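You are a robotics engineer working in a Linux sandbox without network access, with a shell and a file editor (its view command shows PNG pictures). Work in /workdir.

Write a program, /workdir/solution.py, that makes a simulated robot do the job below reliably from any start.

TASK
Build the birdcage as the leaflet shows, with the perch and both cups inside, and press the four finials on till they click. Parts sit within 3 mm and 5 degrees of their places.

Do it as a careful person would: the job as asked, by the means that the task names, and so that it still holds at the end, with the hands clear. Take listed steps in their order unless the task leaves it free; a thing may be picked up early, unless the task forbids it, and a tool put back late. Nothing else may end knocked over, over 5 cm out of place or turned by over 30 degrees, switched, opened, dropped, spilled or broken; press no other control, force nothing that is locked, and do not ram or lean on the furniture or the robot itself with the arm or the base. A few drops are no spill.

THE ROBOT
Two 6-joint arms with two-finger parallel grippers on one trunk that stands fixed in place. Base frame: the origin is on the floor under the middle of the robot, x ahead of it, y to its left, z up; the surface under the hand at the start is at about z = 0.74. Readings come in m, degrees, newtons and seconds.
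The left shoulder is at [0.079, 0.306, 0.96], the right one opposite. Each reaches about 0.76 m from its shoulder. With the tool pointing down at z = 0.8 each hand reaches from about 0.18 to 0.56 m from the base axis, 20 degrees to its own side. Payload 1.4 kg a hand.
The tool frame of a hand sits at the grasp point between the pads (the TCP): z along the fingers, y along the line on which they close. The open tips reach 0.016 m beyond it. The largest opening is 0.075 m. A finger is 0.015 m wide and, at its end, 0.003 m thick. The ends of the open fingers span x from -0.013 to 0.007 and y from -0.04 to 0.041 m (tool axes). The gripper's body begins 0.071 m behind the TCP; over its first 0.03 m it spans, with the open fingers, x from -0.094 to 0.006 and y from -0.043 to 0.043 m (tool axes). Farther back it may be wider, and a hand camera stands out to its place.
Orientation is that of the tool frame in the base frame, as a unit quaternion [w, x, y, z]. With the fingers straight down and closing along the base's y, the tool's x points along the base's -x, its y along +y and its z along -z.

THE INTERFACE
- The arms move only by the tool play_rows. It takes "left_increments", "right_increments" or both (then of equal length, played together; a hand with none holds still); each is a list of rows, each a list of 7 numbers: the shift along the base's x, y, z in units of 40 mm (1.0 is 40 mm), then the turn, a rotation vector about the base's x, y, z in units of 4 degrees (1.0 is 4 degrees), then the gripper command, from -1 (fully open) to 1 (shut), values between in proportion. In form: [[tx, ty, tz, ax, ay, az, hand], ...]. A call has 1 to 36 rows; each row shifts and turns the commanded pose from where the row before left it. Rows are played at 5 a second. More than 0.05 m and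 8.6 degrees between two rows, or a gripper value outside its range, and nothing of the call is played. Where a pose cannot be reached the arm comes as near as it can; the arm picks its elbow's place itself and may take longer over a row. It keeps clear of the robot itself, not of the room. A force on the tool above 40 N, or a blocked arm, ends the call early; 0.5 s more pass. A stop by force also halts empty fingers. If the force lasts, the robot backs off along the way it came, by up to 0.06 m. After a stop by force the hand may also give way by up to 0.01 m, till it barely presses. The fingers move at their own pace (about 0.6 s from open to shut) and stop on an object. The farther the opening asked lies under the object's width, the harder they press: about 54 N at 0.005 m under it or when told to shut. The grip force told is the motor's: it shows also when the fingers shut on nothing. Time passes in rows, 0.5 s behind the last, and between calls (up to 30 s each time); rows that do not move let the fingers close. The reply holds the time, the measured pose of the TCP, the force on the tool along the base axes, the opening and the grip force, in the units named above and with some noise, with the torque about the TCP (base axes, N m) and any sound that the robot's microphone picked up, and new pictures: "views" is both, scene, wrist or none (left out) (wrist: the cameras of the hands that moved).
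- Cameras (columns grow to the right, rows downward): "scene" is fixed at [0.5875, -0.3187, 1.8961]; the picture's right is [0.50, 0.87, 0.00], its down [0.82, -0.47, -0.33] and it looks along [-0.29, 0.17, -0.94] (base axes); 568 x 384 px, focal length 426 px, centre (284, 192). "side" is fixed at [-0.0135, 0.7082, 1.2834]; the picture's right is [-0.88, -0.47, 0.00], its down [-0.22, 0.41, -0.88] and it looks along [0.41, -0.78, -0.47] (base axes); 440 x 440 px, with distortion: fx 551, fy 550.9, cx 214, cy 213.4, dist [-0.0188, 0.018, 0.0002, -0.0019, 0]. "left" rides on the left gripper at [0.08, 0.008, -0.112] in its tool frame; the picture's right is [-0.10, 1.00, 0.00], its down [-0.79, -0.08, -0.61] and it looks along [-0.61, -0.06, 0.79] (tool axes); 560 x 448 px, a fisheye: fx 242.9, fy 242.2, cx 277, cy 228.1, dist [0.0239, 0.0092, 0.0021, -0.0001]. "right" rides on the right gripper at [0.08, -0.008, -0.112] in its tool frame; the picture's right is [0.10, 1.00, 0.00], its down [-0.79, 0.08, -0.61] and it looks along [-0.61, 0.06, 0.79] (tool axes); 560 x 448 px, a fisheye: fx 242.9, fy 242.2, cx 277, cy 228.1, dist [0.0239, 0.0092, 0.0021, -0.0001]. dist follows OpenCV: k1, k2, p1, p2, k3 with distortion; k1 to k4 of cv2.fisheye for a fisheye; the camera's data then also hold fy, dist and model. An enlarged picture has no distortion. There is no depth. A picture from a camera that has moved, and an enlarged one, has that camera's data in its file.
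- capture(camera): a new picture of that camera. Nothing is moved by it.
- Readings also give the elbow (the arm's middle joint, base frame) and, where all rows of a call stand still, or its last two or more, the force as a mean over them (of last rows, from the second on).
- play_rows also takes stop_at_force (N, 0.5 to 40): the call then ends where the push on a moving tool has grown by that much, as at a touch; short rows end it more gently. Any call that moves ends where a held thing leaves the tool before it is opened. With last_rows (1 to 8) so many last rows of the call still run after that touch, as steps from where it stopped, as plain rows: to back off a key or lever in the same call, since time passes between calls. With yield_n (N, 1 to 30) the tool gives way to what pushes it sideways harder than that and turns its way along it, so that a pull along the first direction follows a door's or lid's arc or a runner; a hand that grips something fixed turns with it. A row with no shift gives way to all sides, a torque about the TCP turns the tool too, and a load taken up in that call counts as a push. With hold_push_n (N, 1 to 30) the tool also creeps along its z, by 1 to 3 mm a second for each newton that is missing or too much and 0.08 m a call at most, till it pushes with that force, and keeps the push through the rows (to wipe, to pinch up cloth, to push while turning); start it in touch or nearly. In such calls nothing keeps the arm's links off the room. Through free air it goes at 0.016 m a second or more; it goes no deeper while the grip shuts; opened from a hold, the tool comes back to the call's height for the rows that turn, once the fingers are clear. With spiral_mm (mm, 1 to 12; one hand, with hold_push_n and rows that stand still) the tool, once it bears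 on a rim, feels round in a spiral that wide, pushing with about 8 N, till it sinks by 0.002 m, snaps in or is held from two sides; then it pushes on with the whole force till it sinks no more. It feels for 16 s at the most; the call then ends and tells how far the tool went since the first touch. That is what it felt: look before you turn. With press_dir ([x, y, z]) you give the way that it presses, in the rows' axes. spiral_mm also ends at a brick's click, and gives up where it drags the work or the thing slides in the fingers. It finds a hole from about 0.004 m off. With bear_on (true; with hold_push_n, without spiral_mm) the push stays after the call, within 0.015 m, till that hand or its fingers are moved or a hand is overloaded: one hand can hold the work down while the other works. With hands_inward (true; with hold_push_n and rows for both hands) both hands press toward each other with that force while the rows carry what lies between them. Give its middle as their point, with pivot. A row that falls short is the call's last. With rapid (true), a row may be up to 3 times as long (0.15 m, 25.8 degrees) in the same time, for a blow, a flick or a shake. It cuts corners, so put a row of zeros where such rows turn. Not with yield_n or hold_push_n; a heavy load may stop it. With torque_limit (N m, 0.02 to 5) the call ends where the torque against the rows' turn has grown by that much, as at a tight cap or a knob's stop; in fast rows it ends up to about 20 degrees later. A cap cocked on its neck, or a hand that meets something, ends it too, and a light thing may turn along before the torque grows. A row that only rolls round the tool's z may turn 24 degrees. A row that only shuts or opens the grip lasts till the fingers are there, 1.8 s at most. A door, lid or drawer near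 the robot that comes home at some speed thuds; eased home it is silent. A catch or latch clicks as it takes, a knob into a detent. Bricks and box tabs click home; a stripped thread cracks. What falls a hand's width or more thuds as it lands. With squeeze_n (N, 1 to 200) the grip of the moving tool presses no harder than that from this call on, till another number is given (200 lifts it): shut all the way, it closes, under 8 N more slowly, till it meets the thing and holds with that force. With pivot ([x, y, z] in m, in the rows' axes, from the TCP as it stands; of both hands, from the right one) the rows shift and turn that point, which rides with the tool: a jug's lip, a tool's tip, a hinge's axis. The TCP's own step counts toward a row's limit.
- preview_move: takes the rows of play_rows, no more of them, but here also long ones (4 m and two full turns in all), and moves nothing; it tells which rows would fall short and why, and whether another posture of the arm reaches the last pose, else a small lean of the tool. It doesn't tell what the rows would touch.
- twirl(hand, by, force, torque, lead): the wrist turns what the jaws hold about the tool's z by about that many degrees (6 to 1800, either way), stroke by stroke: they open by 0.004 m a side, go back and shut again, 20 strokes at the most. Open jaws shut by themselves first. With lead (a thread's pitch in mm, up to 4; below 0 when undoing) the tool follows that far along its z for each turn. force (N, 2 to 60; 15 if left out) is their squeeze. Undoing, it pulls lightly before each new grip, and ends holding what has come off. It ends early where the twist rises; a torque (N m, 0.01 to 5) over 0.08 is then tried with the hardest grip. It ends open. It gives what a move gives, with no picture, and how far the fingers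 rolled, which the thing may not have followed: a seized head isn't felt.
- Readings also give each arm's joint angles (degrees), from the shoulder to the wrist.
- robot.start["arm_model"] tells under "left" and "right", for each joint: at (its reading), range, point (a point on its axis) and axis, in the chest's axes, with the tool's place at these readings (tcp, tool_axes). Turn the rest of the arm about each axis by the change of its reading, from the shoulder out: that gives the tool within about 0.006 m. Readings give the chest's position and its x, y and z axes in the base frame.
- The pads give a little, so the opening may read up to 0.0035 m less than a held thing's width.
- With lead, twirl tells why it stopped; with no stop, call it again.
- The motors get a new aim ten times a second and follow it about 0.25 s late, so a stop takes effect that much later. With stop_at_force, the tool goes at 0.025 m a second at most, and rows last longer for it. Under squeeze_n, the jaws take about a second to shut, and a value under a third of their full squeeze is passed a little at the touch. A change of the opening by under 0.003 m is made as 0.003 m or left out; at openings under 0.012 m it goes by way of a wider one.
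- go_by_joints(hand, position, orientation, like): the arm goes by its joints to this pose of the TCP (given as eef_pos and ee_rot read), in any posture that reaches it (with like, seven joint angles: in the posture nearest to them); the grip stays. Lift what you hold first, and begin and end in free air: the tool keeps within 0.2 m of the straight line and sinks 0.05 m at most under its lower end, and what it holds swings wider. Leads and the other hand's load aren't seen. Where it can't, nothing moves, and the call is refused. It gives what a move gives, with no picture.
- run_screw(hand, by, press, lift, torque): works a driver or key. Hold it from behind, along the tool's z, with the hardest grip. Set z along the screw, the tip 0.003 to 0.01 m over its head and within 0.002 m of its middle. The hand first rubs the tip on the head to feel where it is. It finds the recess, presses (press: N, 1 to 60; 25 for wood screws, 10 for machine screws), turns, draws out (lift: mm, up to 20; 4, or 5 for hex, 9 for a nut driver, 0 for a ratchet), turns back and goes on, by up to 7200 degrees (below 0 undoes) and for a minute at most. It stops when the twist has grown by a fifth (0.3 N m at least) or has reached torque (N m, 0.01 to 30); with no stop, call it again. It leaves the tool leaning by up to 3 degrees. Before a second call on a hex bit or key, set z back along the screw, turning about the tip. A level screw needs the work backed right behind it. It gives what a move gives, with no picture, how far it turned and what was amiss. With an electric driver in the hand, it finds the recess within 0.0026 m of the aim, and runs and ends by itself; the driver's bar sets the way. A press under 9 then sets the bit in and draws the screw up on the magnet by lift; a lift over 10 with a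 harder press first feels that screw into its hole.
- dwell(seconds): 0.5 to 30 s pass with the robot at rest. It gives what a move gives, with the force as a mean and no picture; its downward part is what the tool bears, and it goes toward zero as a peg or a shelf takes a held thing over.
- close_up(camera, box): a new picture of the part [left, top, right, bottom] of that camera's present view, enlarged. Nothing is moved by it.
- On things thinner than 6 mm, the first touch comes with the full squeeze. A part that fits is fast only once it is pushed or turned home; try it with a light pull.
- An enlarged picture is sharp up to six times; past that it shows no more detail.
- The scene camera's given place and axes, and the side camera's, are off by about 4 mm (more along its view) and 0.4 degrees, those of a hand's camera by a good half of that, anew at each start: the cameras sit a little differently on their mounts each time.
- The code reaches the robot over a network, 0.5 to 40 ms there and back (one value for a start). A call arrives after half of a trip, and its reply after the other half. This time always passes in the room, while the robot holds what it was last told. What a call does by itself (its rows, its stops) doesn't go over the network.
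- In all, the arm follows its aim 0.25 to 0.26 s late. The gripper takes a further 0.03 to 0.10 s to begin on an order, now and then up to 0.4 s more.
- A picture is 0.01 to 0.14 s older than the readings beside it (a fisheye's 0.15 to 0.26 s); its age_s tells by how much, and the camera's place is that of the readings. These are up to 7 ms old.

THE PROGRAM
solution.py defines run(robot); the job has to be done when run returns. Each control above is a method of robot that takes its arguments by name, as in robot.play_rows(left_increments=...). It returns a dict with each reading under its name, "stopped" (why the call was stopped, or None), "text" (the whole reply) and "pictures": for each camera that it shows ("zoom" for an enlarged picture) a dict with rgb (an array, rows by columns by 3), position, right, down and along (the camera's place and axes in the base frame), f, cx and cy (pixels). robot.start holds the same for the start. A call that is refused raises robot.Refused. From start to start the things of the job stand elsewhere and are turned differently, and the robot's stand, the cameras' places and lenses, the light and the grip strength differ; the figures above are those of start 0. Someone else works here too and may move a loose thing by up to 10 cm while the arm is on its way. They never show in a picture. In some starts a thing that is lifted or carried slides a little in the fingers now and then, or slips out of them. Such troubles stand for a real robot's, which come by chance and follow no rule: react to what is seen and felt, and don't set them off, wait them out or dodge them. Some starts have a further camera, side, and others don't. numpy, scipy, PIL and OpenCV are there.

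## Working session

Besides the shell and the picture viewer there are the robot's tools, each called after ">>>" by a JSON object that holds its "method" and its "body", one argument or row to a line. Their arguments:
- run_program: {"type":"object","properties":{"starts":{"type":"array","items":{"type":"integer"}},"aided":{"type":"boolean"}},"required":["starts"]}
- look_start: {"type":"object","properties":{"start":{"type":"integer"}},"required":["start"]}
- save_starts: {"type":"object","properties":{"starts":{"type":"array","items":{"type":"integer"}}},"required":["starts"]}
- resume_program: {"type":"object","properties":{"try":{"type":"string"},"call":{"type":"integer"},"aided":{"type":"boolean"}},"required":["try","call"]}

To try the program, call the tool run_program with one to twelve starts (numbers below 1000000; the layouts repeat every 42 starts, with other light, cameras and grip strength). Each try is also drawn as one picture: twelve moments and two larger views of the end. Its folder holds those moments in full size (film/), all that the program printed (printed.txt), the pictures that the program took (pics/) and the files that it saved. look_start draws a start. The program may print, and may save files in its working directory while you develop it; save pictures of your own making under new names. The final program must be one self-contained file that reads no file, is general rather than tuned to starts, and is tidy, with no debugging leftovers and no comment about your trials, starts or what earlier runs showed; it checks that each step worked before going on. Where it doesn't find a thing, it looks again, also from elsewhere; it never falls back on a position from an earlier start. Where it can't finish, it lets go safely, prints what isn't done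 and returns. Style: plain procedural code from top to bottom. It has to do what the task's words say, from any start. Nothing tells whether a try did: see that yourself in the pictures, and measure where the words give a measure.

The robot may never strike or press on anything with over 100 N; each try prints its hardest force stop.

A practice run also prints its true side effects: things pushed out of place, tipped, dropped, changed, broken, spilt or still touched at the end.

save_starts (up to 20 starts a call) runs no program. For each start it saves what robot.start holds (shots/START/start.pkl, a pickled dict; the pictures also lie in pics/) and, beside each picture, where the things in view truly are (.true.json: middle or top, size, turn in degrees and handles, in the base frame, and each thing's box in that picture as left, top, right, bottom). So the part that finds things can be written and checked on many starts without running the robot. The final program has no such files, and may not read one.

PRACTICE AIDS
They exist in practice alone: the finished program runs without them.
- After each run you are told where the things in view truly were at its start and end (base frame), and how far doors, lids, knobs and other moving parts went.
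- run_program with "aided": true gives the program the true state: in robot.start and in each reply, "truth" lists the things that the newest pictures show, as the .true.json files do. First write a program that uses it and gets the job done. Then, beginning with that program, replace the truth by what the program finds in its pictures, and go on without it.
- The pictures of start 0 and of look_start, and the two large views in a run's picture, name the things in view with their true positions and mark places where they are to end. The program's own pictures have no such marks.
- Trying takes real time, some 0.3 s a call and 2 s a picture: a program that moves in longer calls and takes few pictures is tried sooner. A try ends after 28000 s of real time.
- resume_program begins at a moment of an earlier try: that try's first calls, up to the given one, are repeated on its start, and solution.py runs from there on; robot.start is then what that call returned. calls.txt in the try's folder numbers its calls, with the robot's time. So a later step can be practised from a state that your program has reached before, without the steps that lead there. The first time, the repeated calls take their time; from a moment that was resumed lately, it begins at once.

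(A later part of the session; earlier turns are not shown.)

```bash
cd /workdir && cat src/50_motion.py src/55_looking.py
```

```text
# ---------------------------------------------------------------- moving the arms

ARMS = {}       # per hand: commanded and read pose, grip, load, and the errors of its readings
THINGS = {}     # name -> pose, of all that stands on the table or in the cage
PLACED = {}     # name -> pose on the cage's floor, of the parts that are built in
FALLEN = set()  # names of the things that have got out of hand, and may lie any way up
SPOILT = []     # tool poses of the grasps that have led to a mishap

# The errors: joint offsets, a twist of the base, a twist of the tool, and one that holds only nearby.
ERROR_SPREAD = np.r_[np.array([1.5, 2.5, 2.5, 3.5, 2.5, 2.5]) * DEG, [7 * MM] * 3, [0.4 * DEG] * 3,
                     [3 * MM] * 3, [0.7 * DEG] * 3, [1.2 * MM] * 3, [0.3 * DEG] * 3]
PARKED = np.array([60, -30, 110, 70, 0, 0]) * DEG


class Trouble(Exception):
    """A step went wrong and has to be looked at anew."""


def reading(reply, hand):
    T = shift(reply[hand + '_eef_pos'])
    T[:3, :3] = Rotation.from_quat(np.roll(reply[hand + '_ee_rot'], -1)).as_matrix()
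    return T


def take_readings(reply):
    for hand, arm in ARMS.items():
        arm.update(read=reading(reply, hand), opening=reply[hand + '_opening'],
                   force=np.array(reply[hand + '_force']))


def true_tool(hand, q=None, error=None):
    """Where the tool really is at these joint readings, by default the present ones."""
    e = ARMS[hand]['error'] if error is None else error
    q = joints(hand, ARMS[hand]['read']) if q is None else q
    return twist(e[6:12]) @ frames(hand, q + e[:6])[-1] @ twist(e[12:18] + e[18:])


def posture(hand, T):
    """The joint readings that really bring the tool to these poses."""
    e = ARMS[hand]['error']
    return joints(hand, inv(twist(e[6:12])) @ T @ inv(twist(e[12:18] + e[18:]))) - e[:6]


def play(robot, hand, postures, **options):
    """Command the postures, one a row; gives the reason if the robot stopped early."""
    arm, rows = ARMS[hand], []
    for T in frames(hand, np.array(postures))[-1]:
        rows.append([*(T[:3, 3] - arm['aim'][:3, 3]) / 0.04, *rotation_of(T @ inv(arm['aim'])) / (4 * DEG), arm['grip']])
        arm['aim'] = T
    for k in range(0, len(rows), 36):
        reply = robot.play_rows(**{hand + '_increments': np.array(rows[k:k + 36]).tolist()}, **options)
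        take_readings(reply)
        arm['heard'] += reply['text']
        stopped = reply['stopped'] or ('out of reach' if 'out of reach' in reply['text'] else None)
        if stopped:
            arm['aim'] = arm['read']
        if arm['load'] and arm['opening'] < grip_of(arm['load'][0])['width'] / 2:
            name, arm['load'] = arm['load'][0], None
            FALLEN.add(name)
            raise Trouble(f'the {name} slipped out of the fingers')
        if stopped:
            return stopped
    return None


def aimed(hand):
    return joints(hand, ARMS[hand]['aim'])


def between(a, b, count):
    """Poses from just after a up to b on the straight line."""
    way = rotation_of(b @ inv(a))
    return np.array([shift(s * (b[:3, 3] - a[:3, 3])) @ about(a[:3, 3], s * way) @ a
                     for s in (np.arange(count) + 1) / count])


def paced(hand, path, step):
    """Rows along a chain of postures, gentle at both ends."""
    dense = np.vstack([np.linspace(a, b, 30, endpoint=False) for a, b in zip(path, path[1:])] + [path[-1]])
    T = frames(hand, dense)[-1]
    turns = Rotation.from_matrix(T[1:, :3, :3] @ np.swapaxes(T[:-1, :3, :3], 1, 2)).magnitude()
    turns = np.maximum(turns, np.abs(np.diff(dense, axis=0)).max(1))
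    cost = np.r_[0, np.cumsum(np.maximum(norm(np.diff(T[:, :3, 3], axis=0)) / step, turns / (7 * DEG)))]
    speeds = [min(1, 0.35 * (k + 1), 0.35 * (count - k)) for count in [int(cost[-1]) + 3] for k in range(count)]
    marks = np.cumsum(speeds) / sum(speeds) * cost[-1]
    return np.stack([np.interp(marks, cost, column) for column in dense.T], 1)


def go(robot, hand, path, step=0.035):
    """Move through free air along a chain of postures."""
    stopped = play(robot, hand, paced(hand, [aimed(hand), *path], step))
    if stopped:
        raise Trouble(f'the {hand} arm was stopped: {stopped}')
    arm = ARMS[hand]        # the robot's own aim creeps away from the sum of the rows, so follow it
    arm['aim'] = between(arm['aim'], arm['read'], 4)[0]


def line(robot, hand, T, step=0.015):
    go(robot, hand, posture(hand, between(true_tool(hand, aimed(hand)), T, 6)), step)


def set_grip(robot, hand, opening, **options):
    ARMS[hand]['grip'] = float(np.clip(1 - 2 * opening / WIDEST, -1, 1))
    return play(robot, hand, [aimed(hand)], **options)


def bodies_of(names):
    return [(shape_of(name), THINGS[name]) for name in names]


def arm_bodies(hand, q=None):
    e = ARMS[hand]['error']
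    links = frames(hand, (joints(hand, ARMS[hand]['read']) if q is None else q) + e[:6])
    return [(part, twist(e[6:12]) @ links[k]) for k, part in ARM_BULK.items()]


def load_pose(hand):
    return true_tool(hand) @ ARMS[hand]['load'][1]


def load_bodies(hand):
    return [(shape_of(ARMS[hand]['load'][0]), load_pose(hand))] if ARMS[hand]['load'] else []


def other(hand):
    return 'left' if hand == 'right' else 'right'


def obstacles(*but):
    return [TABLE_TOP, TRUNK] + bodies_of(name for name in THINGS if name not in but)


def surroundings(hand):
    return obstacles() + arm_bodies(other(hand)) + load_bodies(other(hand))


def room_for(hand, q, opening, bodies, load=None):
    """The least gap that the arm and its load, as (name, pose in the tool), leave in each posture."""
    balls = hand_balls(hand, opening)
    if load:
        balls = np.vstack([balls, carried(load[1], part_balls(shape_of(load[0])))])
    e = ARMS[hand]['error']
    return np.minimum(gap(carried(true_tool(hand, q), balls), bodies + [SHOULDERS]),
                      gap(carried(twist(e[6:12]), arm_balls(hand, q + e[:6])), bodies))


def free_path(hand, goal):
    """Postures that lead to the goal clear of everything: straight, or by a way point or two."""
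    arm, start = ARMS[hand], aimed(hand)
    bodies = surroundings(hand)
    ends = np.array([start, goal])
    end_room, end_place = room_for(hand, ends, arm['opening'], bodies, arm['load']), true_tool(hand, ends)[:, :3, 3]

    def clear(a, b):
        q = np.linspace(a, b, int(np.abs(b - a).max() / (2 * DEG)) + 2)
        away = norm(true_tool(hand, q)[:, None, :3, 3] - end_place)
        need = np.minimum((np.minimum(end_room, end_room * 0.7) - MM + 0.15 * away).min(1), 0.02)
        return all((room_for(hand, q[k], arm['opening'], bodies, arm['load']) > need[k]).all()
                   for k in (slice(2, None, 5), slice(None)) if len(q[k]))

    if clear(start, goal):
        return [goal]
    reached = [[start], [goal]]
    for attempt in range(400):
        side = attempt % 2
        wide = min(attempt / 60, 1.5)
        T = shift(RNG.normal(size=3) * 0.05 * wide + Z * (0.03 + 0.012 * (attempt % 17))) @ true_tool(hand, ends[side])
        way = posture(hand, T) + RNG.normal(size=6) * 0.1 * wide
        if leeway(way) < 0:
            way = ends[side] + (PARKED * [0, 1, 1, 1, 1, 1] - ends[side]) * [0, 1, 1, 1, 1, 0] * RNG.uniform(0.1, 1)
        if clear(ends[side], way):
            reached[side].append(way)
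            for across in reached[1 - side][:1] + reached[1 - side][1:][-3:]:
                if clear(way, across):
                    return [across, way, goal] if side else [way, across, goal]
    raise Trouble(f'the {hand} arm finds no free way')


def travel(robot, hand, goal):
    if np.abs(goal - aimed(hand)).max() > 1.5 * DEG:
        go(robot, hand, free_path(hand, goal), 0.03 if ARMS[hand]['load'] else 0.04)


def park(robot, hand):
    travel(robot, hand, PARKED * [SIDE[hand], 1, 1, 1, 1, 1])


# ---------------------------------------------------------------- looking with a hand's camera

def enlarged(robot, name, cam, points):
    """A close-up of a camera's view that holds these points."""
    pixels = project(cam, points)
    rows, columns = cam['rgb'].shape[:2]
    aspect, least = (np.array([columns / rows, 1]), 26) if name == 'scene' else (np.ones(2), 42)
    half = min(max((np.ptp(pixels, axis=0) / aspect).max() / 2 + 6, least), rows / 2.7) * aspect
    middle = np.clip((pixels.min(0) + pixels.max(0)) / 2, half, [columns, rows] - half)
    reply = robot.close_up(camera=name, box=[int(v) for v in (*(middle - half), *(middle + half))])
    return dict(camera(reply['pictures']['zoom']), T=cam['T'], screens=cam['screens'])


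def corners_of(bodies):
    return np.vstack([apply(T, s['corners']) for part, T in bodies for s in part['solids']])


def mount(hand, cams):
    """Give pictures of a hand the camera's true place, and the fingers and other arm as screens."""
    arm, tool = ARMS[hand], true_tool(hand)
    fingers = dict(finger_shape(arm['opening'] / MM / 2), blur=1.5 * MM)
    for cam in cams:
        cam.update(T=tool @ arm['mount'], screens=[(fingers, tool)] + arm_bodies(other(hand)))
    return cams


def snapshot(robot, hand):
    cam = camera(robot.capture(camera=hand)['pictures'][hand])
    ARMS[hand]['read'] = cam['T'] @ inv(ARMS[hand]['told mount'])
    return mount(hand, [cam])[0]


def find_mount(hand, picture):
    """Where a hand's camera really sits, from the open fingers in its picture."""
    arm, cam = ARMS[hand], camera(picture)
    arm['told mount'] = cam['T'] = inv(arm['read']) @ cam['T']
    fits = [fit([cam], [(finger_shape(37.45), np.eye(4))], freedom(cam['T'], [2.5] * 3, [0.25] * 3)) for _ in range(3)]
    arm['mount'] = inv(max(fits, key=lambda f: f['share'])['move']) @ cam['T']


def error_slopes(hand):
    """The twist of the true tool for a unit of each error."""
    e, back = ARMS[hand]['error'], inv(true_tool(hand))
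    moves = [true_tool(hand, error=e + 1e-6 * step) @ back for step in np.eye(len(e))]
    return np.array([np.r_[T[:3, 3], T[2, 1], T[0, 2], T[1, 0]] for T in moves]).T / 1e-6


def forget_nearby(hand):
    """What was learnt about the error nearby fades as the arm moves on."""
    arm, q = ARMS[hand], joints(hand, ARMS[hand]['read'])
    keep = np.r_[np.ones(18), [np.exp(-norm(q - arm['looked from']) - 0.01)] * 6]
    arm['error'] = arm['error'] * keep
    arm['doubt'] = arm['doubt'] * np.outer(keep, keep) + np.diag((1 - keep ** 2) * ERROR_SPREAD ** 2)
    arm['looked from'] = q


def locate(hand, cams, names, slack, least=0.4):
    """Fit things to a hand's pictures, and share the correction between the arm's errors and their place.

    Slack is how far (mm) the things may have slid on the table, all together."""
    arm = ARMS[hand]
    forget_nearby(hand)
    mount(hand, cams)
    bodies, slopes = bodies_of(names), error_slopes(hand)
    middle = corners_of(bodies).mean(0)
    size = norm((corners_of(bodies) - middle)[:, :2]).max()
    own = freedom(shift(middle), (slack, slack, 0), (0, 0, min(slack * MM / size / DEG, 15)))
    spread = slopes @ arm['doubt'] @ slopes.T + own.T @ own
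    twists = np.linalg.cholesky(spread).T
    screens = [PLATFORM] + bodies_of(name for name in THINGS if name not in names)
    screens += load_bodies(hand) + load_bodies(other(hand))
    found = fit(cams, bodies, twists, screens)
    for scale in (1.6, 3, 2.2):
        wider = fit(cams, bodies, twists * scale, screens) if found['share'] < 0.6 else found
        found = wider if wider['share'] > found['share'] + 0.015 * scale else found
    if found['share'] < least:
        return False
    seen = np.linalg.solve(spread, found['twist'])
    slid = twist(own.T @ own @ seen)
    tool = slid @ inv(found['move']) @ true_tool(hand)
    gain = arm['doubt'] @ slopes.T @ inv(spread)
    arm['error'] = arm['error'] - arm['doubt'] @ slopes.T @ seen
    arm['doubt'] = arm['doubt'] - gain @ (spread - found['unsure'].T @ found['unsure']) @ gain.T
    for _ in range(2):
        rest = inv(true_tool(hand)) @ tool
        arm['error'][18:] += np.r_[rest[:3, 3], rotation_of(rest)]
    for name in names:
        THINGS[name] = slid @ THINGS[name]
    mount(hand, cams)
    return True


def viewpoints(hand, point, distances, room, tilts=(-15, 0, 15, 30, 45)):
    """Clear postures from which the hand looks at a point."""
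    poses = [shift(point) @ pointing(yaw, tilt) @ shift(0, 0, -d) for yaw in np.arange(24) * 15 * DEG
             for tilt in np.array(tilts) * DEG for d in distances]
    q = posture(hand, np.array(poses))
    q = q[leeway(q) > 10 * DEG]
    return q[room_for(hand, q, WIDEST, surroundings(hand)) > room] if len(q) else q


def calibrate(robot, hand, sights):
    """Learn an arm's errors by looking at things whose places are known, from postures far apart."""
    used = []
    for names, slack in sights:
        options = viewpoints(hand, corners_of(bodies_of(names)).mean(0), (0.15, 0.2, 0.25), 0.045)
        options = options[np.abs(options[:, 5]) < 75 * DEG]
        if len(options):
            apart = np.min([norm((options - q) * [1, 1, 1, 1, 1, 0.5]) for q in used], 0) if used else leeway(options)
            travel(robot, hand, options[apart.argmax()])
            if locate(hand, [snapshot(robot, hand)], names, slack):
                used.append(aimed(hand))
    return len(used)
```

```bash
cd /workdir && cat src/60_survey.py src/70_planning.py
```

```text
# ---------------------------------------------------------------- finding things from above

WORK_AREA = ((0.16, 0.76), (-0.8, 0.62))      # in x and in y


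def covered(cam, points):
    """Which points are out of the picture, or show behind or in front of a known thing."""
    eye = cam['T'][:3, 3]
    beyond = on_level(cam, project(cam, points), TABLE - MM)
    return ~in_frame(cam, project(cam, points)) | hidden(eye, beyond, [PLATFORM] + bodies_of(THINGS) + cam['screens'])


def scan(cam, bodies, yaws, count):
    """The likeliest few places for bodies that are given in a frame standing on the table."""
    size = norm(corners_of(bodies)[:, :2]).max()
    cell, grain = (0.11, 0.005) if size > 0.05 else (0.05, 0.002)
    colours = np.unique(np.hstack([part['edges'][:, 12] for part, _ in bodies])).astype(int)
    fits = np.max([colour_map(cam, COLOURS[c]) for c in colours], 0)
    coloured = on_level(cam, np.argwhere(fits > 0.3)[:, ::-1], TABLE + 0.01)[:, :2]
    shifts = np.array(list(itertools.product(np.arange(-0.55 * cell, 0.55 * cell, grain), repeat=2)))
    found = []
    for middle in itertools.product(*(np.arange(low, high, cell) + cell / 2 for low, high in WORK_AREA)):
        if (np.abs(coloured - middle).max(1) < cell / 2 + size / 4).sum() < (100 if size > 0.05 else 2):
            continue
        spots = np.c_[shifts + middle, np.full(len(shifts), TABLE + 0.008)]
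        free = shifts[~covered(cam, spots)]
        level = int(np.clip(np.log2(grain * cam['f'] / norm(spots[0] - cam['T'][:3, 3])) + 0.6, 0, 3))
        for yaw in yaws if len(free) else []:
            moved = [(part, place(*middle, TABLE, yaw) @ T) for part, T in bodies]
            e = expected_edges(cam, moved, [], np.eye(6)[:2])
            pick = RNG.permutation(len(e['pixels']))[:200]
            if len(pick) > 20:
                score = match(cam, e, pick, free, level) / (len(pick) + 10)
                found.append((score.max(), *(free[score.argmax()] + middle), yaw))
    best = []
    for _, x, y, yaw in sorted(found, reverse=True):
        if len(best) < count and all(np.hypot(x - T[0, 3], y - T[1, 3]) > min(size, 0.04) for T in best):
            best.append(place(x, y, TABLE, yaw))
    return best


def overlap(cam, part, T):
    """How well a body's silhouette and the patch of its colour round it cover each other, from 0 to 1."""
    hull = cv2.convexHull((project(cam, corners_of([(part, T)])) * 16).astype(np.int32))
    inside = cv2.fillConvexPoly(np.zeros(cam['rgb'].shape[:2], np.float32), hull, 1, shift=4)
    size = int(np.sqrt(inside.sum()) / 3) * 2 + 1
    seen = colour_map(cam, COLOURS[int(part['edges'][0, 12])]) * cv2.dilate(inside, np.ones((size, size)))
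    return np.minimum(seen, inside).sum() / (np.maximum(seen, inside).sum() + 1)


def examine(robot, source, cam, guess, variants, favour=0.0):
    """Fit each variant of a thing to a close-up round a guess: the best one's share, index and place."""
    bodies = [[(part, guess @ T) for part, T in variant] for variant in variants]
    zoom = enlarged(robot, source, cam, corners_of(sum(bodies, [])))
    size = norm(corners_of(variants[0])[:, :2]).max()
    ahead = unit(guess[:3, 3] - cam['T'][:3, 3])
    twists = np.vstack([freedom(guess, (4, 4, 0), (0, 0, min(0.3 / size, 20))), np.r_[ahead * 6 * MM, 0, 0, 0]])
    fits = [fit([zoom], variant, twists, [PLATFORM] + bodies_of(THINGS)) for variant in bodies]
    covers = [overlap(zoom, variant[0][0], f['move'] @ variant[0][1]) for f, variant in zip(fits, bodies)]
    k = int(np.argmax(np.array([f['share'] for f in fits]) + 2.5 * np.array(covers) + favour))
    T = fits[k]['move'] @ guess
    return max(fits[k]['share'], covers[k] - 0.3), k, place(*on_level(cam, project(cam, T[:3, 3]), TABLE)[:2], TABLE, yaw_of(T))


def rests_of(name):
    """The ways a loose thing may lie on the table: the yaws to scan, and the poses to tell apart up close."""
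    if name in FINIALS or name in CUPS and name in FALLEN:
        return np.arange(0, 360, 45), [turn(a * DEG * Z) @ lying(name) for a in range(0, 360, 60)] + [np.eye(4)]
    yaws = {'floor': np.arange(0, 180, 8), 'roof': np.arange(0, 180, 8), 'leaflet': np.arange(-15, 16, 5)}
    return yaws.get(name, [0]), [np.eye(4)] + [turn(np.pi * Z)] * (name == 'floor')


def spot(robot, source, cam, names):
    """Look for things of one kind in a picture, and enter those that are found."""
    names = [name for name in names if name in missing() or name == 'leaflet' and name not in THINGS]
    if not names:
        return
    yaws, rests = rests_of(names[0])
    inner = {'rack': IN_RACK, 'floor': PLACED}.get(names[0], {})
    variants = [[(shape_of(names[0]), rest)] + [(shape_of(n), rest @ T) for n, T in inner.items()] for rest in rests]
    doubtful = []
    for guess in scan(cam, variants[0], np.array(yaws) * DEG, len(names) + 3):
        if names and not covered(cam, guess[None, :3, 3] + 0.008 * Z)[0]:
            share, k, T = examine(robot, source, cam, guess, variants)
            if share > 0.55 and vacant(T):
                THINGS[names.pop(0)] = T @ rests[k]
            elif share > 0.35:
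                doubtful.append((share, T, rests[k]))
    for _, T, rest in sorted(doubtful, key=lambda d: -d[0]):
        if names and vacant(T):
            THINGS[names.pop(0)] = T @ rest


def vacant(T):
    """Whether no known thing takes up this spot on the table."""
    return gap(carried(T, np.array([[0, 0, 0.008, 0.0]])), bodies_of(THINGS)) > 3 * MM


def from_above(robot):
    cam = camera(robot.capture(camera='scene')['pictures']['scene'])
    return dict(cam, screens=arm_bodies('left') + arm_bodies('right'))


def spot_all(robot, source, cam):
    for names in (['floor'], ['roof'], ['leaflet']):
        spot(robot, source, cam, names)
    if 'rack' not in THINGS:
        spot(robot, source, cam, ['rack'])
        THINGS.update({name: THINGS['rack'] @ T for name, T in IN_RACK.items() if 'rack' in THINGS})
    THINGS.update({name: THINGS['floor'] @ T for name, T in PLACED.items() if 'floor' in THINGS})
    for names in (['water cup'], FINIALS, ['seed cup']):
        spot(robot, source, cam, names)


def missing():
    held = [arm['load'][0] for arm in ARMS.values() if arm['load']]
    return [name for name in ['floor', 'rack', 'roof', *IN_RACK, *CUPS, *FINIALS] if name not in [*THINGS, *held]]


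def loose():
    return [name for name in ['roof', *CUPS, *FINIALS] if name in THINGS and THINGS[name][2, 3] < TABLE + 0.02
            and name not in PLACED]


def forget_moved(robot, cam):
    """Forget the loose things that a picture from above no longer shows at their places."""
    for name in loose():
        T = THINGS.pop(name)
        guess = place(*apply(T, grip_of(name)['point'])[:2], TABLE, yaw_of(T))
        if covered(cam, guess[None, :3, 3] + 0.008 * Z)[0] \
                or examine(robot, 'scene', cam, guess, [[(shape_of(name), inv(guess) @ T)]])[0] > 0.4:
            THINGS[name] = T


def survey(robot, anew=False):
    """Find whatever is not known, from above and failing that with the hands' cameras."""
    if missing() or anew:
        for hand in ARMS:
            park(robot, hand)
        cam = from_above(robot)
        forget_moved(robot, cam)
        spot_all(robot, 'scene', cam)
    for x, y in itertools.product((0.45, 0.28, 0.6), (-0.15, -0.45, 0.15)):
        hand = 'left' if y > 0 else 'right'
        options = viewpoints(hand, (x, y, TABLE), (0.22, 0.3), 0.045) if missing() and not ARMS[hand]['load'] else []
        if len(options):
            park(robot, other(hand))
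            travel(robot, hand, options[np.argmax(leeway(options) + RNG.normal(size=len(options)) * 0.1)])
            spot_all(robot, hand, snapshot(robot, hand))
    if missing():
        raise Trouble('nowhere to be seen: ' + ', '.join(missing()))


def wake(robot):
    for table in (THINGS, PLACED, FALLEN, SPOILT):
        table.clear()
    for hand in SIDE:
        T = reading(robot.start, hand)
        ARMS[hand] = {'aim': T, 'grip': -1.0, 'load': None, 'heard': '', 'error': np.zeros(len(ERROR_SPREAD)),
                      'doubt': np.diag(ERROR_SPREAD ** 2), 'looked from': joints(hand, T)}
    take_readings(robot.start)
    for hand in SIDE:
        find_mount(hand, robot.start['pictures'][hand])


# ---------------------------------------------------------------- choosing grasps and places

HOVER = 0.05        # how far over a thing the open hand stops to look at it
CLEAR = 0.025       # how far over its seat's mouth a part is brought
TILTS = np.array([pointing(0, tilt) for tilt in np.arange(-180, 180, 5) * DEG])


def grasps_of(name, T):
    """Tool poses in a thing's frame that close about level and come from above while it stands at T."""
    grip = grip_of(name)
    yaws = np.array([shift(grip['point']) @ turn(yaw * Z) for yaw in grip['yaws']])
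    grasps = np.vstack(yaws[:, None] @ TILTS @ shift(-grip['pad']))
    tools = T @ grasps
    return grasps[(np.abs(tools[:, 2, 1]) < 0.27) & (tools[:, 2, 2] < -0.55)]


def ease(hand, tools, height):
    """How well tool poses, and the way up from them, suit an arm; below -5 they cannot be taken."""
    free = np.minimum(leeway(posture(hand, tools)), leeway(posture(hand, shift(height * Z) @ tools)))
    tilt = np.arctan2(-tools[..., 2, 0], -tools[..., 2, 2])
    score = np.minimum(free / (25 * DEG), 1) - 0.5 * (tilt / (45 * DEG) - 0.25) ** 2 - 2 * np.abs(tools[..., 2, 1])
    return np.where((free > 4 * DEG) & (np.abs(tilt) < 56 * DEG), score, -9)


def roominess(hand, tools, height, opening, bodies):
    """The same for the room round the hand."""
    lifts = np.array([shift(h * Z) for h in np.linspace(0, height, int(height / 0.03) + 2)])
    room = room_for(hand, posture(hand, lifts[:, None] @ tools), opening, bodies).min(0)
    return np.where(room > 2.5 * MM, np.minimum(room / (8 * MM), 1), -9)


def shunned(tools):
    """How like these tool poses are to grasps that have failed."""
    return sum(np.exp(-((tools - T) ** 2 * [1, 1, 1, 600]).sum((-1, -2)) / 0.6) for T in SPOILT)


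def plan_move(name, goals, drop, costs=0.0):
    """The best hand, grasp and goal for lifting a thing and lowering it by so much to a goal."""
    start, goals, opening, plans = THINGS[name], np.array(goals), grip_of(name)['opening'], []
    for hand in ARMS:
        grasps = grasps_of(name, start)
        grasps = grasps[ease(hand, start @ grasps, HOVER) > -5]
        score = ease(hand, goals[:, None] @ grasps, drop) - np.reshape(costs, (-1, 1))
        score += ease(hand, start @ grasps, HOVER) - np.minimum(0.7 * shunned(start @ grasps), 2.5)
        useful = np.nonzero(score.max(0) > -5)[0]
        if not len(useful):
            continue
        bodies = obstacles(name) if name == 'floor' else obstacles()
        score[:, useful] += roominess(hand, start @ grasps[useful], HOVER, opening, bodies)
        order = np.argsort(-score, axis=None)[:min((score > -4).sum(), 3000)]
        for first in range(0, len(order), 200):
            goal, grasp = np.unravel_index(order[first:first + 200], score.shape)
            total = score[goal, grasp] + roominess(hand, goals[goal] @ grasps[grasp], drop, opening, obstacles(name))
            k = total.argmax()
            if total[k] > -4:
                plans.append({'score': total[k], 'name': name, 'hand': hand, 'grasp': grasps[grasp[k]],
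                              'goal': goals[goal[k]]})
                break
    return best_of(plans)


def best_of(plans):
    return max(filter(None, plans), key=lambda plan: plan['score'], default=None)


def approach_of(name):
    """How high over its seat a part arrives: a panel has to pass the posts' pins too."""
    return grip_of(name)['depth'] + CLEAR + (0.015 if name in PANELS else 0)


def reach(name, floors):
    """For floor poses and each of a part's seats, how well the best grasp suits both taking and fitting."""
    goals = floors[:, None, None] @ SEATS[kind_of(name)]
    result = np.full(goals.shape[:3], -9.0)
    for hand in ARMS:
        grasps = grasps_of(name, THINGS[name])
        taking = ease(hand, THINGS[name] @ grasps, HOVER)
        for grasp, score in zip(grasps[taking > -5], taking[taking > -5]):
            result = np.maximum(result, np.minimum(score, ease(hand, goals @ grasp, approach_of(name))))
    return result.max(-1)


def worst_reach(names, floors, free):
    """How well like parts can be shared out among these seats, judged by the hardest one."""
    table = [reach(name, floors) for name in names]
    return np.max([np.min([np.ones(len(floors))] + [row[:, k] for row, k in zip(table, order)], 0)
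                   for order in itertools.permutations(free, len(names))], 0)


def free_seats(name):
    taken = [T[:3, 3] for T in PLACED.values()] + [np.ones(3)]
    return [k for k, seat in enumerate(SEATS[kind_of(name)]) if norm(taken - seat[0, :3, 3]).min() > MM]


@contextlib.contextmanager
def imagining(floor, placed):
    """Plan as if the floor lay at this pose with these further parts, as {name: seat}, built in."""
    saved = dict(THINGS), dict(PLACED)
    PLACED.update(placed)
    THINGS.update({name: floor @ seat for name, seat in PLACED.items()}, floor=floor)
    yield
    for table, entries in zip((THINGS, PLACED), saved):
        table.clear()
        table.update(entries)


def rehearse(names, known):
    """Plans that fit all these parts, in the order whose hardest move is the easiest; none if they cannot be."""
    key = tuple((name, *free_seats(name)) for name in names)
    if key not in known:
        orders, floor = [], THINGS['floor']
        for name, k in [(name, k) for name in names for k in free_seats(name)]:
            plan = plan_move(name, floor @ SEATS[kind_of(name)][k], approach_of(name))
            if plan:
                with imagining(floor, {name: inv(floor) @ plan['goal']}):
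                    orders.append([plan] + rehearse([like for like in names if like != name], known))
        known[key] = max((plans for plans in orders if len(plans) == len(names)), key=merit, default=[])
    return known[key]


def merit(plans):
    scores = [plan['score'] for plan in plans] or [-9]
    return min(scores) + 0.1 * np.mean(scores)


def footprint(T, margin):
    """The floor's place and the room round it, as a body."""
    return bulk(((-106 - margin, -81 - margin, 0), (106 + margin, 81 + margin, 200))), T


def floor_places():
    """Poses in front of the robot where the floor would be clear of all big things."""
    floors = np.array([place(x, y, TABLE, yaw * DEG) for x in np.arange(0.28, 0.43, 0.02)
                       for y in np.arange(-0.2, 0.15, 0.02) for yaw in range(0, 360, 15)])
    balls = carried(floors, part_balls(SHAPES['floor']))
    room = gap(balls, bodies_of(name for name in THINGS if name not in ['floor', *CUPS, *FINIALS]))
    return floors[(room > 0.018) & (balls[..., 0].min(1) > 0.215)]


def rehearse_cage(floor):
    """The merit of the hardest step of building the cage on a floor that lies at this pose."""
    placed, merits = {}, []
    for step in (['perch'], POSTS, PANELS[:3], ['door panel'], ['roof']):
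        with imagining(floor, placed):
            plans = rehearse(step, {})
        placed.update({plan['name']: inv(floor) @ plan['goal'] for plan in plans})
        merits.append(merit(plans))
    return min(merits)


def work_place():
    """Where the floor should lie so that the arms can bring every part to its seat."""
    floors = floor_places()
    score = worst_reach(POSTS, floors, range(4))
    best = np.argsort(-score)[:150]
    floors, score = floors[best], score[best]
    for names in (['perch'], ['long panel'], ['door panel'], ['short panel 1', 'short panel 2'], ['roof']):
        score = np.minimum(score, worst_reach(names, floors, range(len(names))))
    score = np.minimum(score, [handiness(FINIALS[0], shift(-0.25 * Y) @ T[None], T)[0] for T in floors])
    score += [0.1 * np.clip((plan_move('floor', [T], 0.03) or {'score': 0})['score'] / 3, 0, 1) for T in floors]
    rehearsed = []
    for k in np.argsort(-score)[:10]:
        rehearsed.append((rehearse_cage(floors[k]), k))
        if max(rehearsed)[0] > 3.7 - 0.15 * len(rehearsed):
            break
    if max(rehearsed)[0] < -5:
        raise Trouble('there is no place to build the cage')
    return floors[max(rehearsed)[1]]


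def plan_floor(goal):
    """Bring the floor to its place, or as near to it as one grasp allows."""
    floors = floor_places()
    floors = floors[gap(carried(floors, part_balls(SHAPES['floor'])), bodies_of(CUPS + FINIALS)) > 0.012]
    costs = 1.5 + 4 * norm(floors[:, :3, 3] - goal[:3, 3]) + 0.7 * norm(floors[:, :3, 0] - goal[:3, 0])
    return plan_move('floor', [goal, *floors], 0.03, np.r_[0, costs])


def handiness(name, spots, floor):
    """How well a round part could be brought from each of these spots to the hardest of its seats."""
    grasps = np.array([[shift(grip_of(name)['point']) @ pointing(yaw * DEG, tilt * DEG) for yaw in range(0, 360, 30)]
                       for tilt in (0, 15, 30, 45)])
    result = []
    for hand in ARMS:
        taking = ease(hand, spots[:, None, None] @ grasps, HOVER).max(-1)
        fitting = ease(hand, floor @ SEATS[kind_of(name)][:, :1, None] @ grasps, approach_of(name)).max(-1)
        result.append(np.minimum(taking[:, None], fitting).max(-1))
    return np.max(result, 0).min(-1)


def room_round(name, floor):
    """What a small part has to keep out of: a cup the floor's place, a finial also the cage's shadow."""
    return footprint(floor, 70 if name in FINIALS else 15)


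def lies(name):
    return THINGS[name][2, 2] < 0.7


def awkward(name, floor):
    """Whether a cup or a finial has to be moved before it can be fitted."""
    T = THINGS[name]
    near = gap(carried(T, part_balls(shape_of(name))), [room_round(name, floor)]) < 0
    return lies(name) or near or handiness(name, T[None], floor)[0] < 0.2


def plan_aside(name, floor):
    """Stand a cup or a finial on an open, handy spot; a finial that is hard to stand up is first laid handier."""
    spots = np.array([place(x, y, TABLE) for x in np.arange(0.24, 0.56, 0.04) for y in np.arange(-0.6, 0.45, 0.04)])
    balls = carried(spots, np.array([[0, 0, 0, 0.03]]))
    room = gap(balls, bodies_of(other for other in THINGS if other != name))
    free = (room > 0.012) & (gap(balls, [room_round(name, floor)]) > 0)
    spots, room = spots[free], room[free]
    cost = 0.5 * norm(spots[:, :3, 3] - THINGS[name][:3, 3]) + 8 * np.maximum(0.04 - room, 0)
    cost += np.minimum(2 * (0.7 - np.minimum(handiness(name, spots, floor), 0.7)), 2)
    spots = np.vstack(spots[:, None] @ [turn(yaw * DEG * Z) for yaw in range(0, 360, 30)])
    cost = np.repeat(cost, 12)
    leans = np.array([0, 10, 20] if lies(name) else [0]) * DEG
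    rests = np.array([shift(lying(name)[2, 3] * np.sin(lean) * Z) @ turn(lean * Y) for lean in leans])
    plan = plan_move(name, np.vstack(spots[:, None] @ rests), 0.03, np.ravel(cost[:, None] + 2 * leans))
    if not lies(name) or plan and plan['score'] > 1.5:
        return plan
    grasps, laid = grasps_of(name, lying(name)), spots @ lying(name)
    grasps = grasps[(rests[-1] @ grasps)[:, 2, 2] < -0.55]
    handy = np.max([np.minimum(ease(hand, laid[:, None] @ grasps, HOVER),
                               ease(hand, (spots @ rests[-1])[:, None] @ grasps, 0.03)).max(-1) for hand in ARMS], 0)
    cost += 2 * (1 - np.maximum(handy, -1)) + (norm(spots[:, :3, 3] - THINGS[name][:3, 3]) < 0.05)
    return best_of([plan, plan_move(name, laid, 0.03, cost)])
```

```bash
cd /workdir && cat src/75_handling.py src/80_fitting.py
```

```text
# ---------------------------------------------------------------- taking and setting down

def settle(robot, hand, T, tolerance):
    """Creep to a true tool pose against the joints' friction."""
    for _ in range(3):
        if norm(true_tool(hand)[:3, 3] - T[:3, 3]) > tolerance:
            play(robot, hand, [aimed(hand) + 0.6 * (posture(hand, T) - joints(hand, ARMS[hand]['read']))])


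def commanded(hand):
    return true_tool(hand, aimed(hand))


def nudge(robot, hand, move, step=0.01, **options):
    """Move the commanded pose by a motion of the world, which keeps its lead over the friction."""
    T = commanded(hand)
    return play(robot, hand, paced(hand, [aimed(hand), *posture(hand, between(T, move @ T, 4))], step), **options)


def levers(hand):
    """How far the tool rises for a radian of each joint."""
    heights = frames(hand, aimed(hand) + 1e-6 * np.eye(7, 6))[-1][:, 2, 3]
    return (heights[:6] - heights[6]) / 1e-6


def give(hand):
    """How far the soft joints give for each newton that the hand presses down with."""
    return (levers(hand) ** 2 / STIFFNESS).sum()


def press_down(robot, hand, depth, force):
    """Lower the hand by up to this depth, in small steps, till it bears with this force."""
    longest = np.clip(7 * give(hand), 1.5 * MM, 3.5 * MM)
    for step in np.diff(np.linspace(0, depth, int(np.ceil(max(depth, 0) / longest)) + 1)):
        if ARMS[hand]['force'][2] > force:
            break
        if play(robot, hand, posture(hand, between(commanded(hand), shift(-step * Z) @ commanded(hand), 2))):
            break


def unload(robot, hand):
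    """Take back the push that the soft joints store."""
    if ARMS[hand]['force'][2] > 4:
        nudge(robot, hand, shift((ARMS[hand]['force'][2] - 2) * give(hand) * Z), 0.005)


def see(robot, hand, names, slack):
    """Find things with a hand's camera, small ones also in a close-up."""
    cam, points = snapshot(robot, hand), corners_of(bodies_of(names))
    cams = [cam] if np.ptp(points, axis=0).max() > 0.06 else [cam, enlarged(robot, hand, cam, points)]
    if not locate(hand, cams, names, slack):
        lose(names[0])


def see_rest(robot, hand, name, T):
    """Look closely at how a small part near this pose rests on the table; gives its pose, or None."""
    rests = rests_of(name)[1]
    guess = place(*apply(T, grip_of(name)['point'])[:2], TABLE, yaw_of(T))
    favour = np.array([0.2 * (angle((guess @ rest)[:3, 2], T[:3, 2]) < 30 * DEG) for rest in rests])
    variants = [[(shape_of(name), rest)] for rest in rests]
    share, k, found = examine(robot, hand, snapshot(robot, hand), guess, variants, favour)
    return found @ rests[k] if share > 0.45 else None


def lose(name):
    """Forget a thing that is not where it was, so that it is looked for anew."""
    for gone in cage() if name == 'floor' else [name] if name not in IN_RACK else []:
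        del THINGS[gone]
    raise Trouble(f'the {name} is not where it was')


def cage():
    return ['floor', *PLACED]


def see_load(hand, cams, slack=0.0):
    """Find how the load sits between the fingers: about as it was gripped, unless it has clearly slid or swung.

    Slack (mm) is given with pictures of the other hand, which show the load better but the fingers not at all."""
    arm, tool = ARMS[hand], true_tool(hand)
    name, screens = arm['load'][0], [PLATFORM] + bodies_of(THINGS)
    pad, T = tool @ shift(grip_of(name)['pad']), tool @ arm['gripped']

    def seen(drop, shifts, turns):
        twists = np.vstack([freedom(pad, np.hypot(shifts, slack), np.hypot(turns, slack / 3)),
                            freedom(T, turns=(0, 0, 3 * (name == 'roof')))])
        found = fit(cams, [(shape_of(name), shift(-drop * Z) @ T)], twists, screens)
        return found['share'] * (found['count'] > 25 or not drop), inv(tool) @ found['move'] @ shift(-drop * Z) @ T

    share, held = seen(0, (1, 0.4, 1), (0.5, 1, 0.5))
    if share < (0.72 if slack else 0.62):
        slid = max((seen(drop, (3, 0.6, 3), (1.2, 5, 1.2)) for drop in (0.002, 0.01, 0.02)), key=lambda s: s[0])
        if slid[0] > max(share + (0.05 if slack else 0.12), 0.45):
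            share, held = slid
            arm['gripped'] = held
    if share > 0.3:
        arm['load'] = (name, held)
    if share > 0.55 and (slack or name == 'roof'):
        arm['gripped'] = held


def take(robot, plan):
    """Come down on a thing, looking on the way, grip it and lift it."""
    name, hand, grasp = plan['name'], plan['hand'], plan['grasp']
    arm, grip = ARMS[hand], grip_of(name)
    park(robot, other(hand))
    arm['grip'] = 1 - 2 * grip['opening'] / WIDEST
    travel(robot, hand, posture(hand, shift(HOVER * Z) @ THINGS[name] @ grasp))
    if name in loose() and len(rests_of(name)[1]) > 1:
        expected = THINGS.pop(name)
        seen = see_rest(robot, hand, name, expected)
        if seen is not None:
            THINGS[name] = seen
        if seen is None or angle(seen[:3, 2], expected[:3, 2]) > 20 * DEG:
            raise Trouble(f'the {name} does not lie as it seemed')
    beside = [n for n in ['rack', *IN_RACK] if name in IN_RACK and n in THINGS and n != name and n not in PLACED]
    see(robot, hand, [name] + beside, 2.5)
    line(robot, hand, shift(0.022 * Z) @ THINGS[name] @ grasp)
    see(robot, hand, [name], 1.0)
    line(robot, hand, THINGS[name] @ grasp, 0.01)
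    settle(robot, hand, THINGS[name] @ grasp, MM)
    held = inv(true_tool(hand)) @ THINGS[name]
    set_grip(robot, hand, 0, squeeze_n=grip['squeeze'])
    if not -4.5 * MM < arm['opening'] - grip['width'] < 2.5 * MM:
        set_grip(robot, hand, grip['opening'], squeeze_n=200)
        nudge(robot, hand, shift(HOVER * Z))
        lose(name)
    arm['gripped'] = shift((held - inv(grasp))[:3, 3] * [1, 0, 1]) @ inv(grasp)
    arm['load'] = (name, arm['gripped'])
    arm['plan'] = dict(plan, start=THINGS.pop(name), tries=0)
    if nudge(robot, hand, shift(grip['lift'] * Z)):
        raise Trouble(f'the {name} does not lift')


def let_go(robot, hand, T):
    """Open the hand, leaving its load at T, and draw it up."""
    arm = ARMS[hand]
    unload(robot, hand)
    name, arm['load'] = arm['load'][0], None
    THINGS[name] = T
    set_grip(robot, hand, grip_of(name)['opening'], squeeze_n=200)
    nudge(robot, hand, shift(0.03 * Z), 0.012)


def set_down(robot, hand, goal):
    """Carry the load to a place on the table and let it go there once it stands."""
    arm = ARMS[hand]
    travel(robot, hand, posture(hand, shift(0.035 * Z) @ goal @ inv(arm['load'][1])))
    cams = [snapshot(robot, hand)]
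    if arm['load'][0] in IN_RACK:
        locate(hand, cams, [name for name in ['rack', *IN_RACK] if name in THINGS and name not in PLACED], 0.5)
    see_load(hand, cams)
    line(robot, hand, shift(0.003 * Z) @ goal @ inv(arm['load'][1]), 0.008)
    press_down(robot, hand, 0.009, 3)
    let_go(robot, hand, goal)


def put_down(robot, hand, goal):
    """Set the load on the table, and look at how it has come to rest."""
    name = ARMS[hand]['load'][0]
    set_down(robot, hand, goal)
    if name in CUPS + FINIALS:
        seen = see_rest(robot, hand, name, THINGS.pop(name))
        if seen is not None:
            THINGS[name] = seen
    else:
        see(robot, hand, [name], 3)


def draw_back(robot, hand):
    """Raise a hand, with what it holds, till it is clear of everything."""
    arm = ARMS[hand]
    unload(robot, hand)
    heights = np.arange(0, 0.2, 0.01)
    q = posture(hand, np.array([shift(h * Z) for h in heights]) @ commanded(hand))
    count = np.argmax(np.r_[leeway(q) < 0, True])
    room = room_for(hand, q[:count], arm['opening'], surroundings(hand), arm['load']) if count else [0]
    height = heights[np.argmax(np.minimum(room, 0.012))]
    if height and nudge(robot, hand, shift(height * Z), stop_at_force=20) and arm['load']:
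        let_go(robot, hand, load_pose(hand))        # it is stuck fast


# ---------------------------------------------------------------- fitting parts into the cage

def nearest_post(point):
    return min(POSTS, key=lambda post: norm(PLACED[post][:3, 3] - point))


def entries_of(name, seat):
    """How a part enters its seat: its pose on the floor at each mouth, its point that leads, the parts it meets.

    A part with several mouths to find is held at a slant, so that it finds them one by one."""
    depth = grip_of(name)['depth']
    if name in PANELS:
        half = shape_of(name)['blocks'][0, 1, 0]
        corners, slant, inset = [half * X, -half * X], turn(0.009 / (2 * half) * Y), 0.8 * MM
    elif name == 'roof':
        corners, slant, inset = np.c_[sorted(CORNERS), np.zeros(4)] * MM, turn(2 * DEG * X - 2.9 * DEG * Y), 0
    else:
        lead = -depth * Z * (name in ['perch', *POSTS])
        return [(shift(depth * Z) @ seat, lead, [nearest_post(seat[:3, 3]), 'roof'] if name in FINIALS else [])]
    return [(seat @ shift(depth * Z + corner - inset * unit(corner)) @ slant @ shift(-corner), corner,
             [nearest_post(apply(seat, corner))]) for corner in corners]


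def height_over(hand, pose, point=(0, 0, 0)):
    """How far a point of the load is above where it would be at this pose on the floor."""
    return apply(load_pose(hand), point)[2] - apply(THINGS['floor'] @ pose, point)[2]


def see_cage(robot, eyes, spot=None):
    """Find the cage with these hands' cameras, with close-ups of a spot on it; gives the pictures that are of use."""
    cams = []
    for eye in eyes:
        views = [snapshot(robot, eye)]
        if spot is not None:
            round_spot = apply(THINGS['floor'], spot) + 0.012 * np.vstack([np.eye(3), -np.eye(3)])
            views.append(enlarged(robot, eye, views[0], round_spot))
        if locate(eye, views, cage(), *((0, 0.55) if cams else (1.0, 0.33))):
            cams += views
        elif not cams:
            lose('floor')
    return cams


def miss(robot, hand, eyes, pose, point, met):
    """Look how far sideways the load's leading point is off its mouth."""
    cams = see_cage(robot, eyes, apply(pose, point))
    see_load(hand, cams, 2.0 * (eyes != [hand]))
    mouth = apply(THINGS['floor'] @ pose, point)
    if met:
        screens = bodies_of(name for name in cage() if name not in met) + load_bodies(hand)
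        found = fit(cams, bodies_of(met), freedom(THINGS[met[0]], (0.4, 0.4, 0.3), (0.5, 0.5, 1)), screens)
        mouth = apply(found['move'], mouth) if found['share'] > 0.35 else mouth
    off, view = apply(load_pose(hand), point) - mouth, cams[0]['T'][:3, 3] - mouth
    if eyes == [hand] and ARMS[hand]['force'][2] > 5 and abs(off[2]) < 5 * MM:
        return off - view * off[2] / view[2]        # it touches, so what seems to be height is distance from the eye
    return off * [1, 1, 0]


def peck(robot, hand, pose, point, sideways, up, down):
    """Lift the load, move it sideways, turn it about its point to match the pose, and lower it again."""
    T = commanded(hand) @ ARMS[hand]['load'][1]
    T = shift(sideways) @ about(apply(T, point), rotation_of(THINGS['floor'] @ pose @ inv(T))) @ commanded(hand)
    heights = np.r_[up, np.linspace(up, up - down, int(down / 0.0017) + 2)]
    play(robot, hand, posture(hand, np.array([shift(h * Z) @ T for h in heights])))


def feel_in(robot, hand, eyes, pose, point, met):
    """Try again and again, looking at each miss, till the load's point sinks into its mouth."""
    arm, stray = ARMS[hand], np.zeros(3)
    for attempt in range(13):
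        off = miss(robot, hand, eyes, pose, point, met)
        height = height_over(hand, pose, point)
        if height < -4.2 * MM and norm(off) < 3 * MM:
            return
        if height < -0.012:
            break
        before, stray = stray, RNG.normal(size=3) * [1, 1, 0] * np.clip(0.15 * (attempt - 1), 0, 1) * MM
        if attempt or arm['force'][2] > 5:
            up = max(0.0025 - height, 0.003) + max(arm['force'][2], 0) * give(hand)
            peck(robot, hand, pose, point, stray - before - 0.8 * (off - before), up, 0.007)
        else:
            peck(robot, hand, pose, point, -off, 0, np.clip(height + 0.002, 0, 0.008))
        press_down(robot, hand, height_over(hand, pose, point) + 0.007, 7)
        if eyes == [hand] and height_over(hand, pose, point) < -4.2 * MM:
            return
    raise Trouble(f'the {arm["load"][0]} does not go in')


def slide_home(robot, hand, eye, seat):
    """Lower a part that has entered till it sits; where it sticks, ease it and line it up anew."""
    arm, name = ARMS[hand], ARMS[hand]['load'][0]
    for _ in range(4):
        height = height_over(hand, seat)
        if name in PANELS + ['roof']:
            level = shift((height + commanded(hand)[2, 3] - true_tool(hand)[2, 3]) * Z) @ THINGS['floor'] @ seat
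            nudge(robot, hand, level @ inv(commanded(hand) @ arm['load'][1]))
        if height > 0.02:
            nudge(robot, hand, shift((0.006 - height) * Z), 0.008, stop_at_force=14)
        press_down(robot, hand, height_over(hand, seat) + 0.004 + 8 * give(hand), 8)
        if eye == hand and height_over(hand, seat) < 3.5 * MM:
            return
        sideways = -miss(robot, hand, [eye], seat, np.zeros(3), [])
        if height_over(hand, seat) < 2.5 * MM:
            return
        unload(robot, hand)
        peck(robot, hand, seat, np.zeros(3), sideways * min(1, 1.5 * MM / (norm(sideways) + 1e-9)), 0.003, 0.002)
    raise Trouble(f'the {name} does not go home')


def press_till_click(robot, hand, lowest):
    """Press straight down, harder and harder, till a catch is heard or the tool sinks to this level."""
    arm = ARMS[hand]
    press_down(robot, hand, true_tool(hand)[2, 3] - lowest, 4)
    start, height, clicked = commanded(hand), true_tool(hand)[2, 3], False
    for push in range(4, 60, 4):
        if clicked or arm['force'][2] > 33 or true_tool(hand)[2, 3] < lowest - 8 * give(hand):
            break
        clicked = 'snap' in arm['heard']
        sunk = posture(hand, shift((true_tool(hand)[2, 3] - height) * Z) @ start)
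        if play(robot, hand, [sunk - push * levers(hand) / STIFFNESS] * 2):
            break
    play(robot, hand, [posture(hand, shift((true_tool(hand)[2, 3] - height) * Z) @ start)] * 2)
    return 'snap' in arm['heard']


def snap_on(robot, hand, seat):
    """Press a finial on its pin and let it go; if it slides in the pinch, press on its dome with the fingertips."""
    name, dome = ARMS[hand]['load'][0], apply(THINGS['floor'] @ seat, 0.023 * Z)
    clicked = press_till_click(robot, hand, true_tool(hand)[2, 3] - height_over(hand, seat) - 0.002)
    let_go(robot, hand, THINGS['floor'] @ seat)
    if not clicked:
        PLACED[name] = seat
        check_seat(robot, hand, name)
        set_grip(robot, hand, 0.008)
        on_top = shift(dome - apply(true_tool(hand), (0.002, 0, 0.015))) @ true_tool(hand)
        line(robot, hand, shift(0.007 * Z) @ on_top, 0.008)
        settle(robot, hand, shift(0.007 * Z) @ on_top, 0.5 * MM)
        clicked = press_till_click(robot, hand, on_top[2, 3] - 0.005)
        unload(robot, hand)
        nudge(robot, hand, shift(0.015 * Z))
    if not clicked:
        del PLACED[name]
        raise Trouble(f'the {name} does not click')


def watch(robot, hand, seat):
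    """Have the free hand look at the top of the cage from the side, best face on to a seat; false if it cannot."""
    eye, (name, held), goal = other(hand), ARMS[hand]['load'], THINGS['floor'] @ seat
    middle = apply(THINGS['floor'], (0, 0, 0.15))
    options = viewpoints(eye, (middle + goal[:3, 3] * [1, 1, 0] + middle * [0, 0, 1]) / 2, (0.17, 0.21, 0.25, 0.3),
                         0.04, (30, 45, 60, 75))
    lowered = arm_bodies(hand, posture(hand, goal @ inv(held)))
    options = options[room_for(eye, options, WIDEST, lowered) > 0.04] if len(options) else options
    if not len(options):
        return False
    places = (true_tool(eye, options) @ ARMS[eye]['mount'])[:, :3, 3]
    mouths = np.array([apply(THINGS['floor'] @ pose, point) for pose, point, _ in entries_of(name, seat)])
    screens = lowered + [PLATFORM] + bodies_of(thing for thing in THINGS if thing not in cage())
    view = unit(places - mouths.mean(0))
    score = np.minimum(leeway(options), 0.4) - 2 * norm(places - middle) - 0.15 * np.abs(options[:, 5])
    score -= np.abs(view[:, 2] - 0.45) + [hidden(place, mouths, screens).mean() for place in places]
    score += (name in PANELS) * np.minimum(np.abs(view @ goal[:3, 1]), 0.75)
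    travel(robot, eye, options[np.argmax(score + RNG.normal(size=len(score)) * 0.02)])
    return True


def check_seat(robot, eye, name):
    """Look whether a part that was let go is in its seat; if not, it counts as loose again."""
    cams = see_cage(robot, [eye])
    screens = bodies_of(other for other in cage() if other != name)
    middle = corners_of(bodies_of([name])).mean(0)
    near = fit(cams, bodies_of([name]), freedom(shift(middle), (1, 1, 1.5), (0.7, 0.7, 1)), screens)
    if near['count'] < 25 or near['share'] > 0.5 and norm(apply(near['move'], middle) - middle) < 3 * MM:
        return
    far = max((fit(cams, bodies_of([name]), freedom(shift(middle), (2, 2, 4), (7, 7, 3)), screens) for _ in range(3)),
              key=lambda found: found['share'])
    off = norm(apply(far['move'], middle) - middle) > 3 * MM or norm(rotation_of(far['move'])) > 5 * DEG
    if off and far['share'] > 0.5 or max(near['share'], far['share']) < 0.25:
        del PLACED[name]
        THINGS[name] = far['move'] @ THINGS[name]
        if far['share'] <= 0.5:
            del THINGS[name]
        raise Trouble(f'the {name} does not sit right')


def fit_load(robot, hand, seat):
    """Bring the load to its seat, which is given on the floor, and fit it there.

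    A hand sees a panel edge on, and the roof hides the cage from it, so for these the other hand watches."""
    arm, name, eyes = ARMS[hand], ARMS[hand]['load'][0], [hand]
    travel(robot, hand, posture(hand, shift(approach_of(name) * Z) @ THINGS['floor'] @ seat @ inv(arm['load'][1])))
    if name in PANELS + ['roof'] and watch(robot, hand, seat):
        eyes = [other(hand)] + [hand] * (name in PANELS)
    if hand not in eyes:
        see_load(hand, [snapshot(robot, hand)])
    see_load(hand, see_cage(robot, eyes), 3.5 * (eyes != [hand]))
    entries = entries_of(name, seat)
    above = shift((0.027 if name in PANELS else 0.007) * Z) @ THINGS['floor'] @ entries[0][0]
    line(robot, hand, above @ inv(arm['load'][1]), 0.008)
    arm['heard'] = ''
    for entry in entries:
        feel_in(robot, hand, eyes, *entry)
    if name in FINIALS:
        snap_on(robot, hand, seat)
    else:
        slide_home(robot, hand, eyes[0], seat)
        let_go(robot, hand, THINGS['floor'] @ seat)
    PLACED[name] = seat
    check_seat(robot, eyes[0], name)
```

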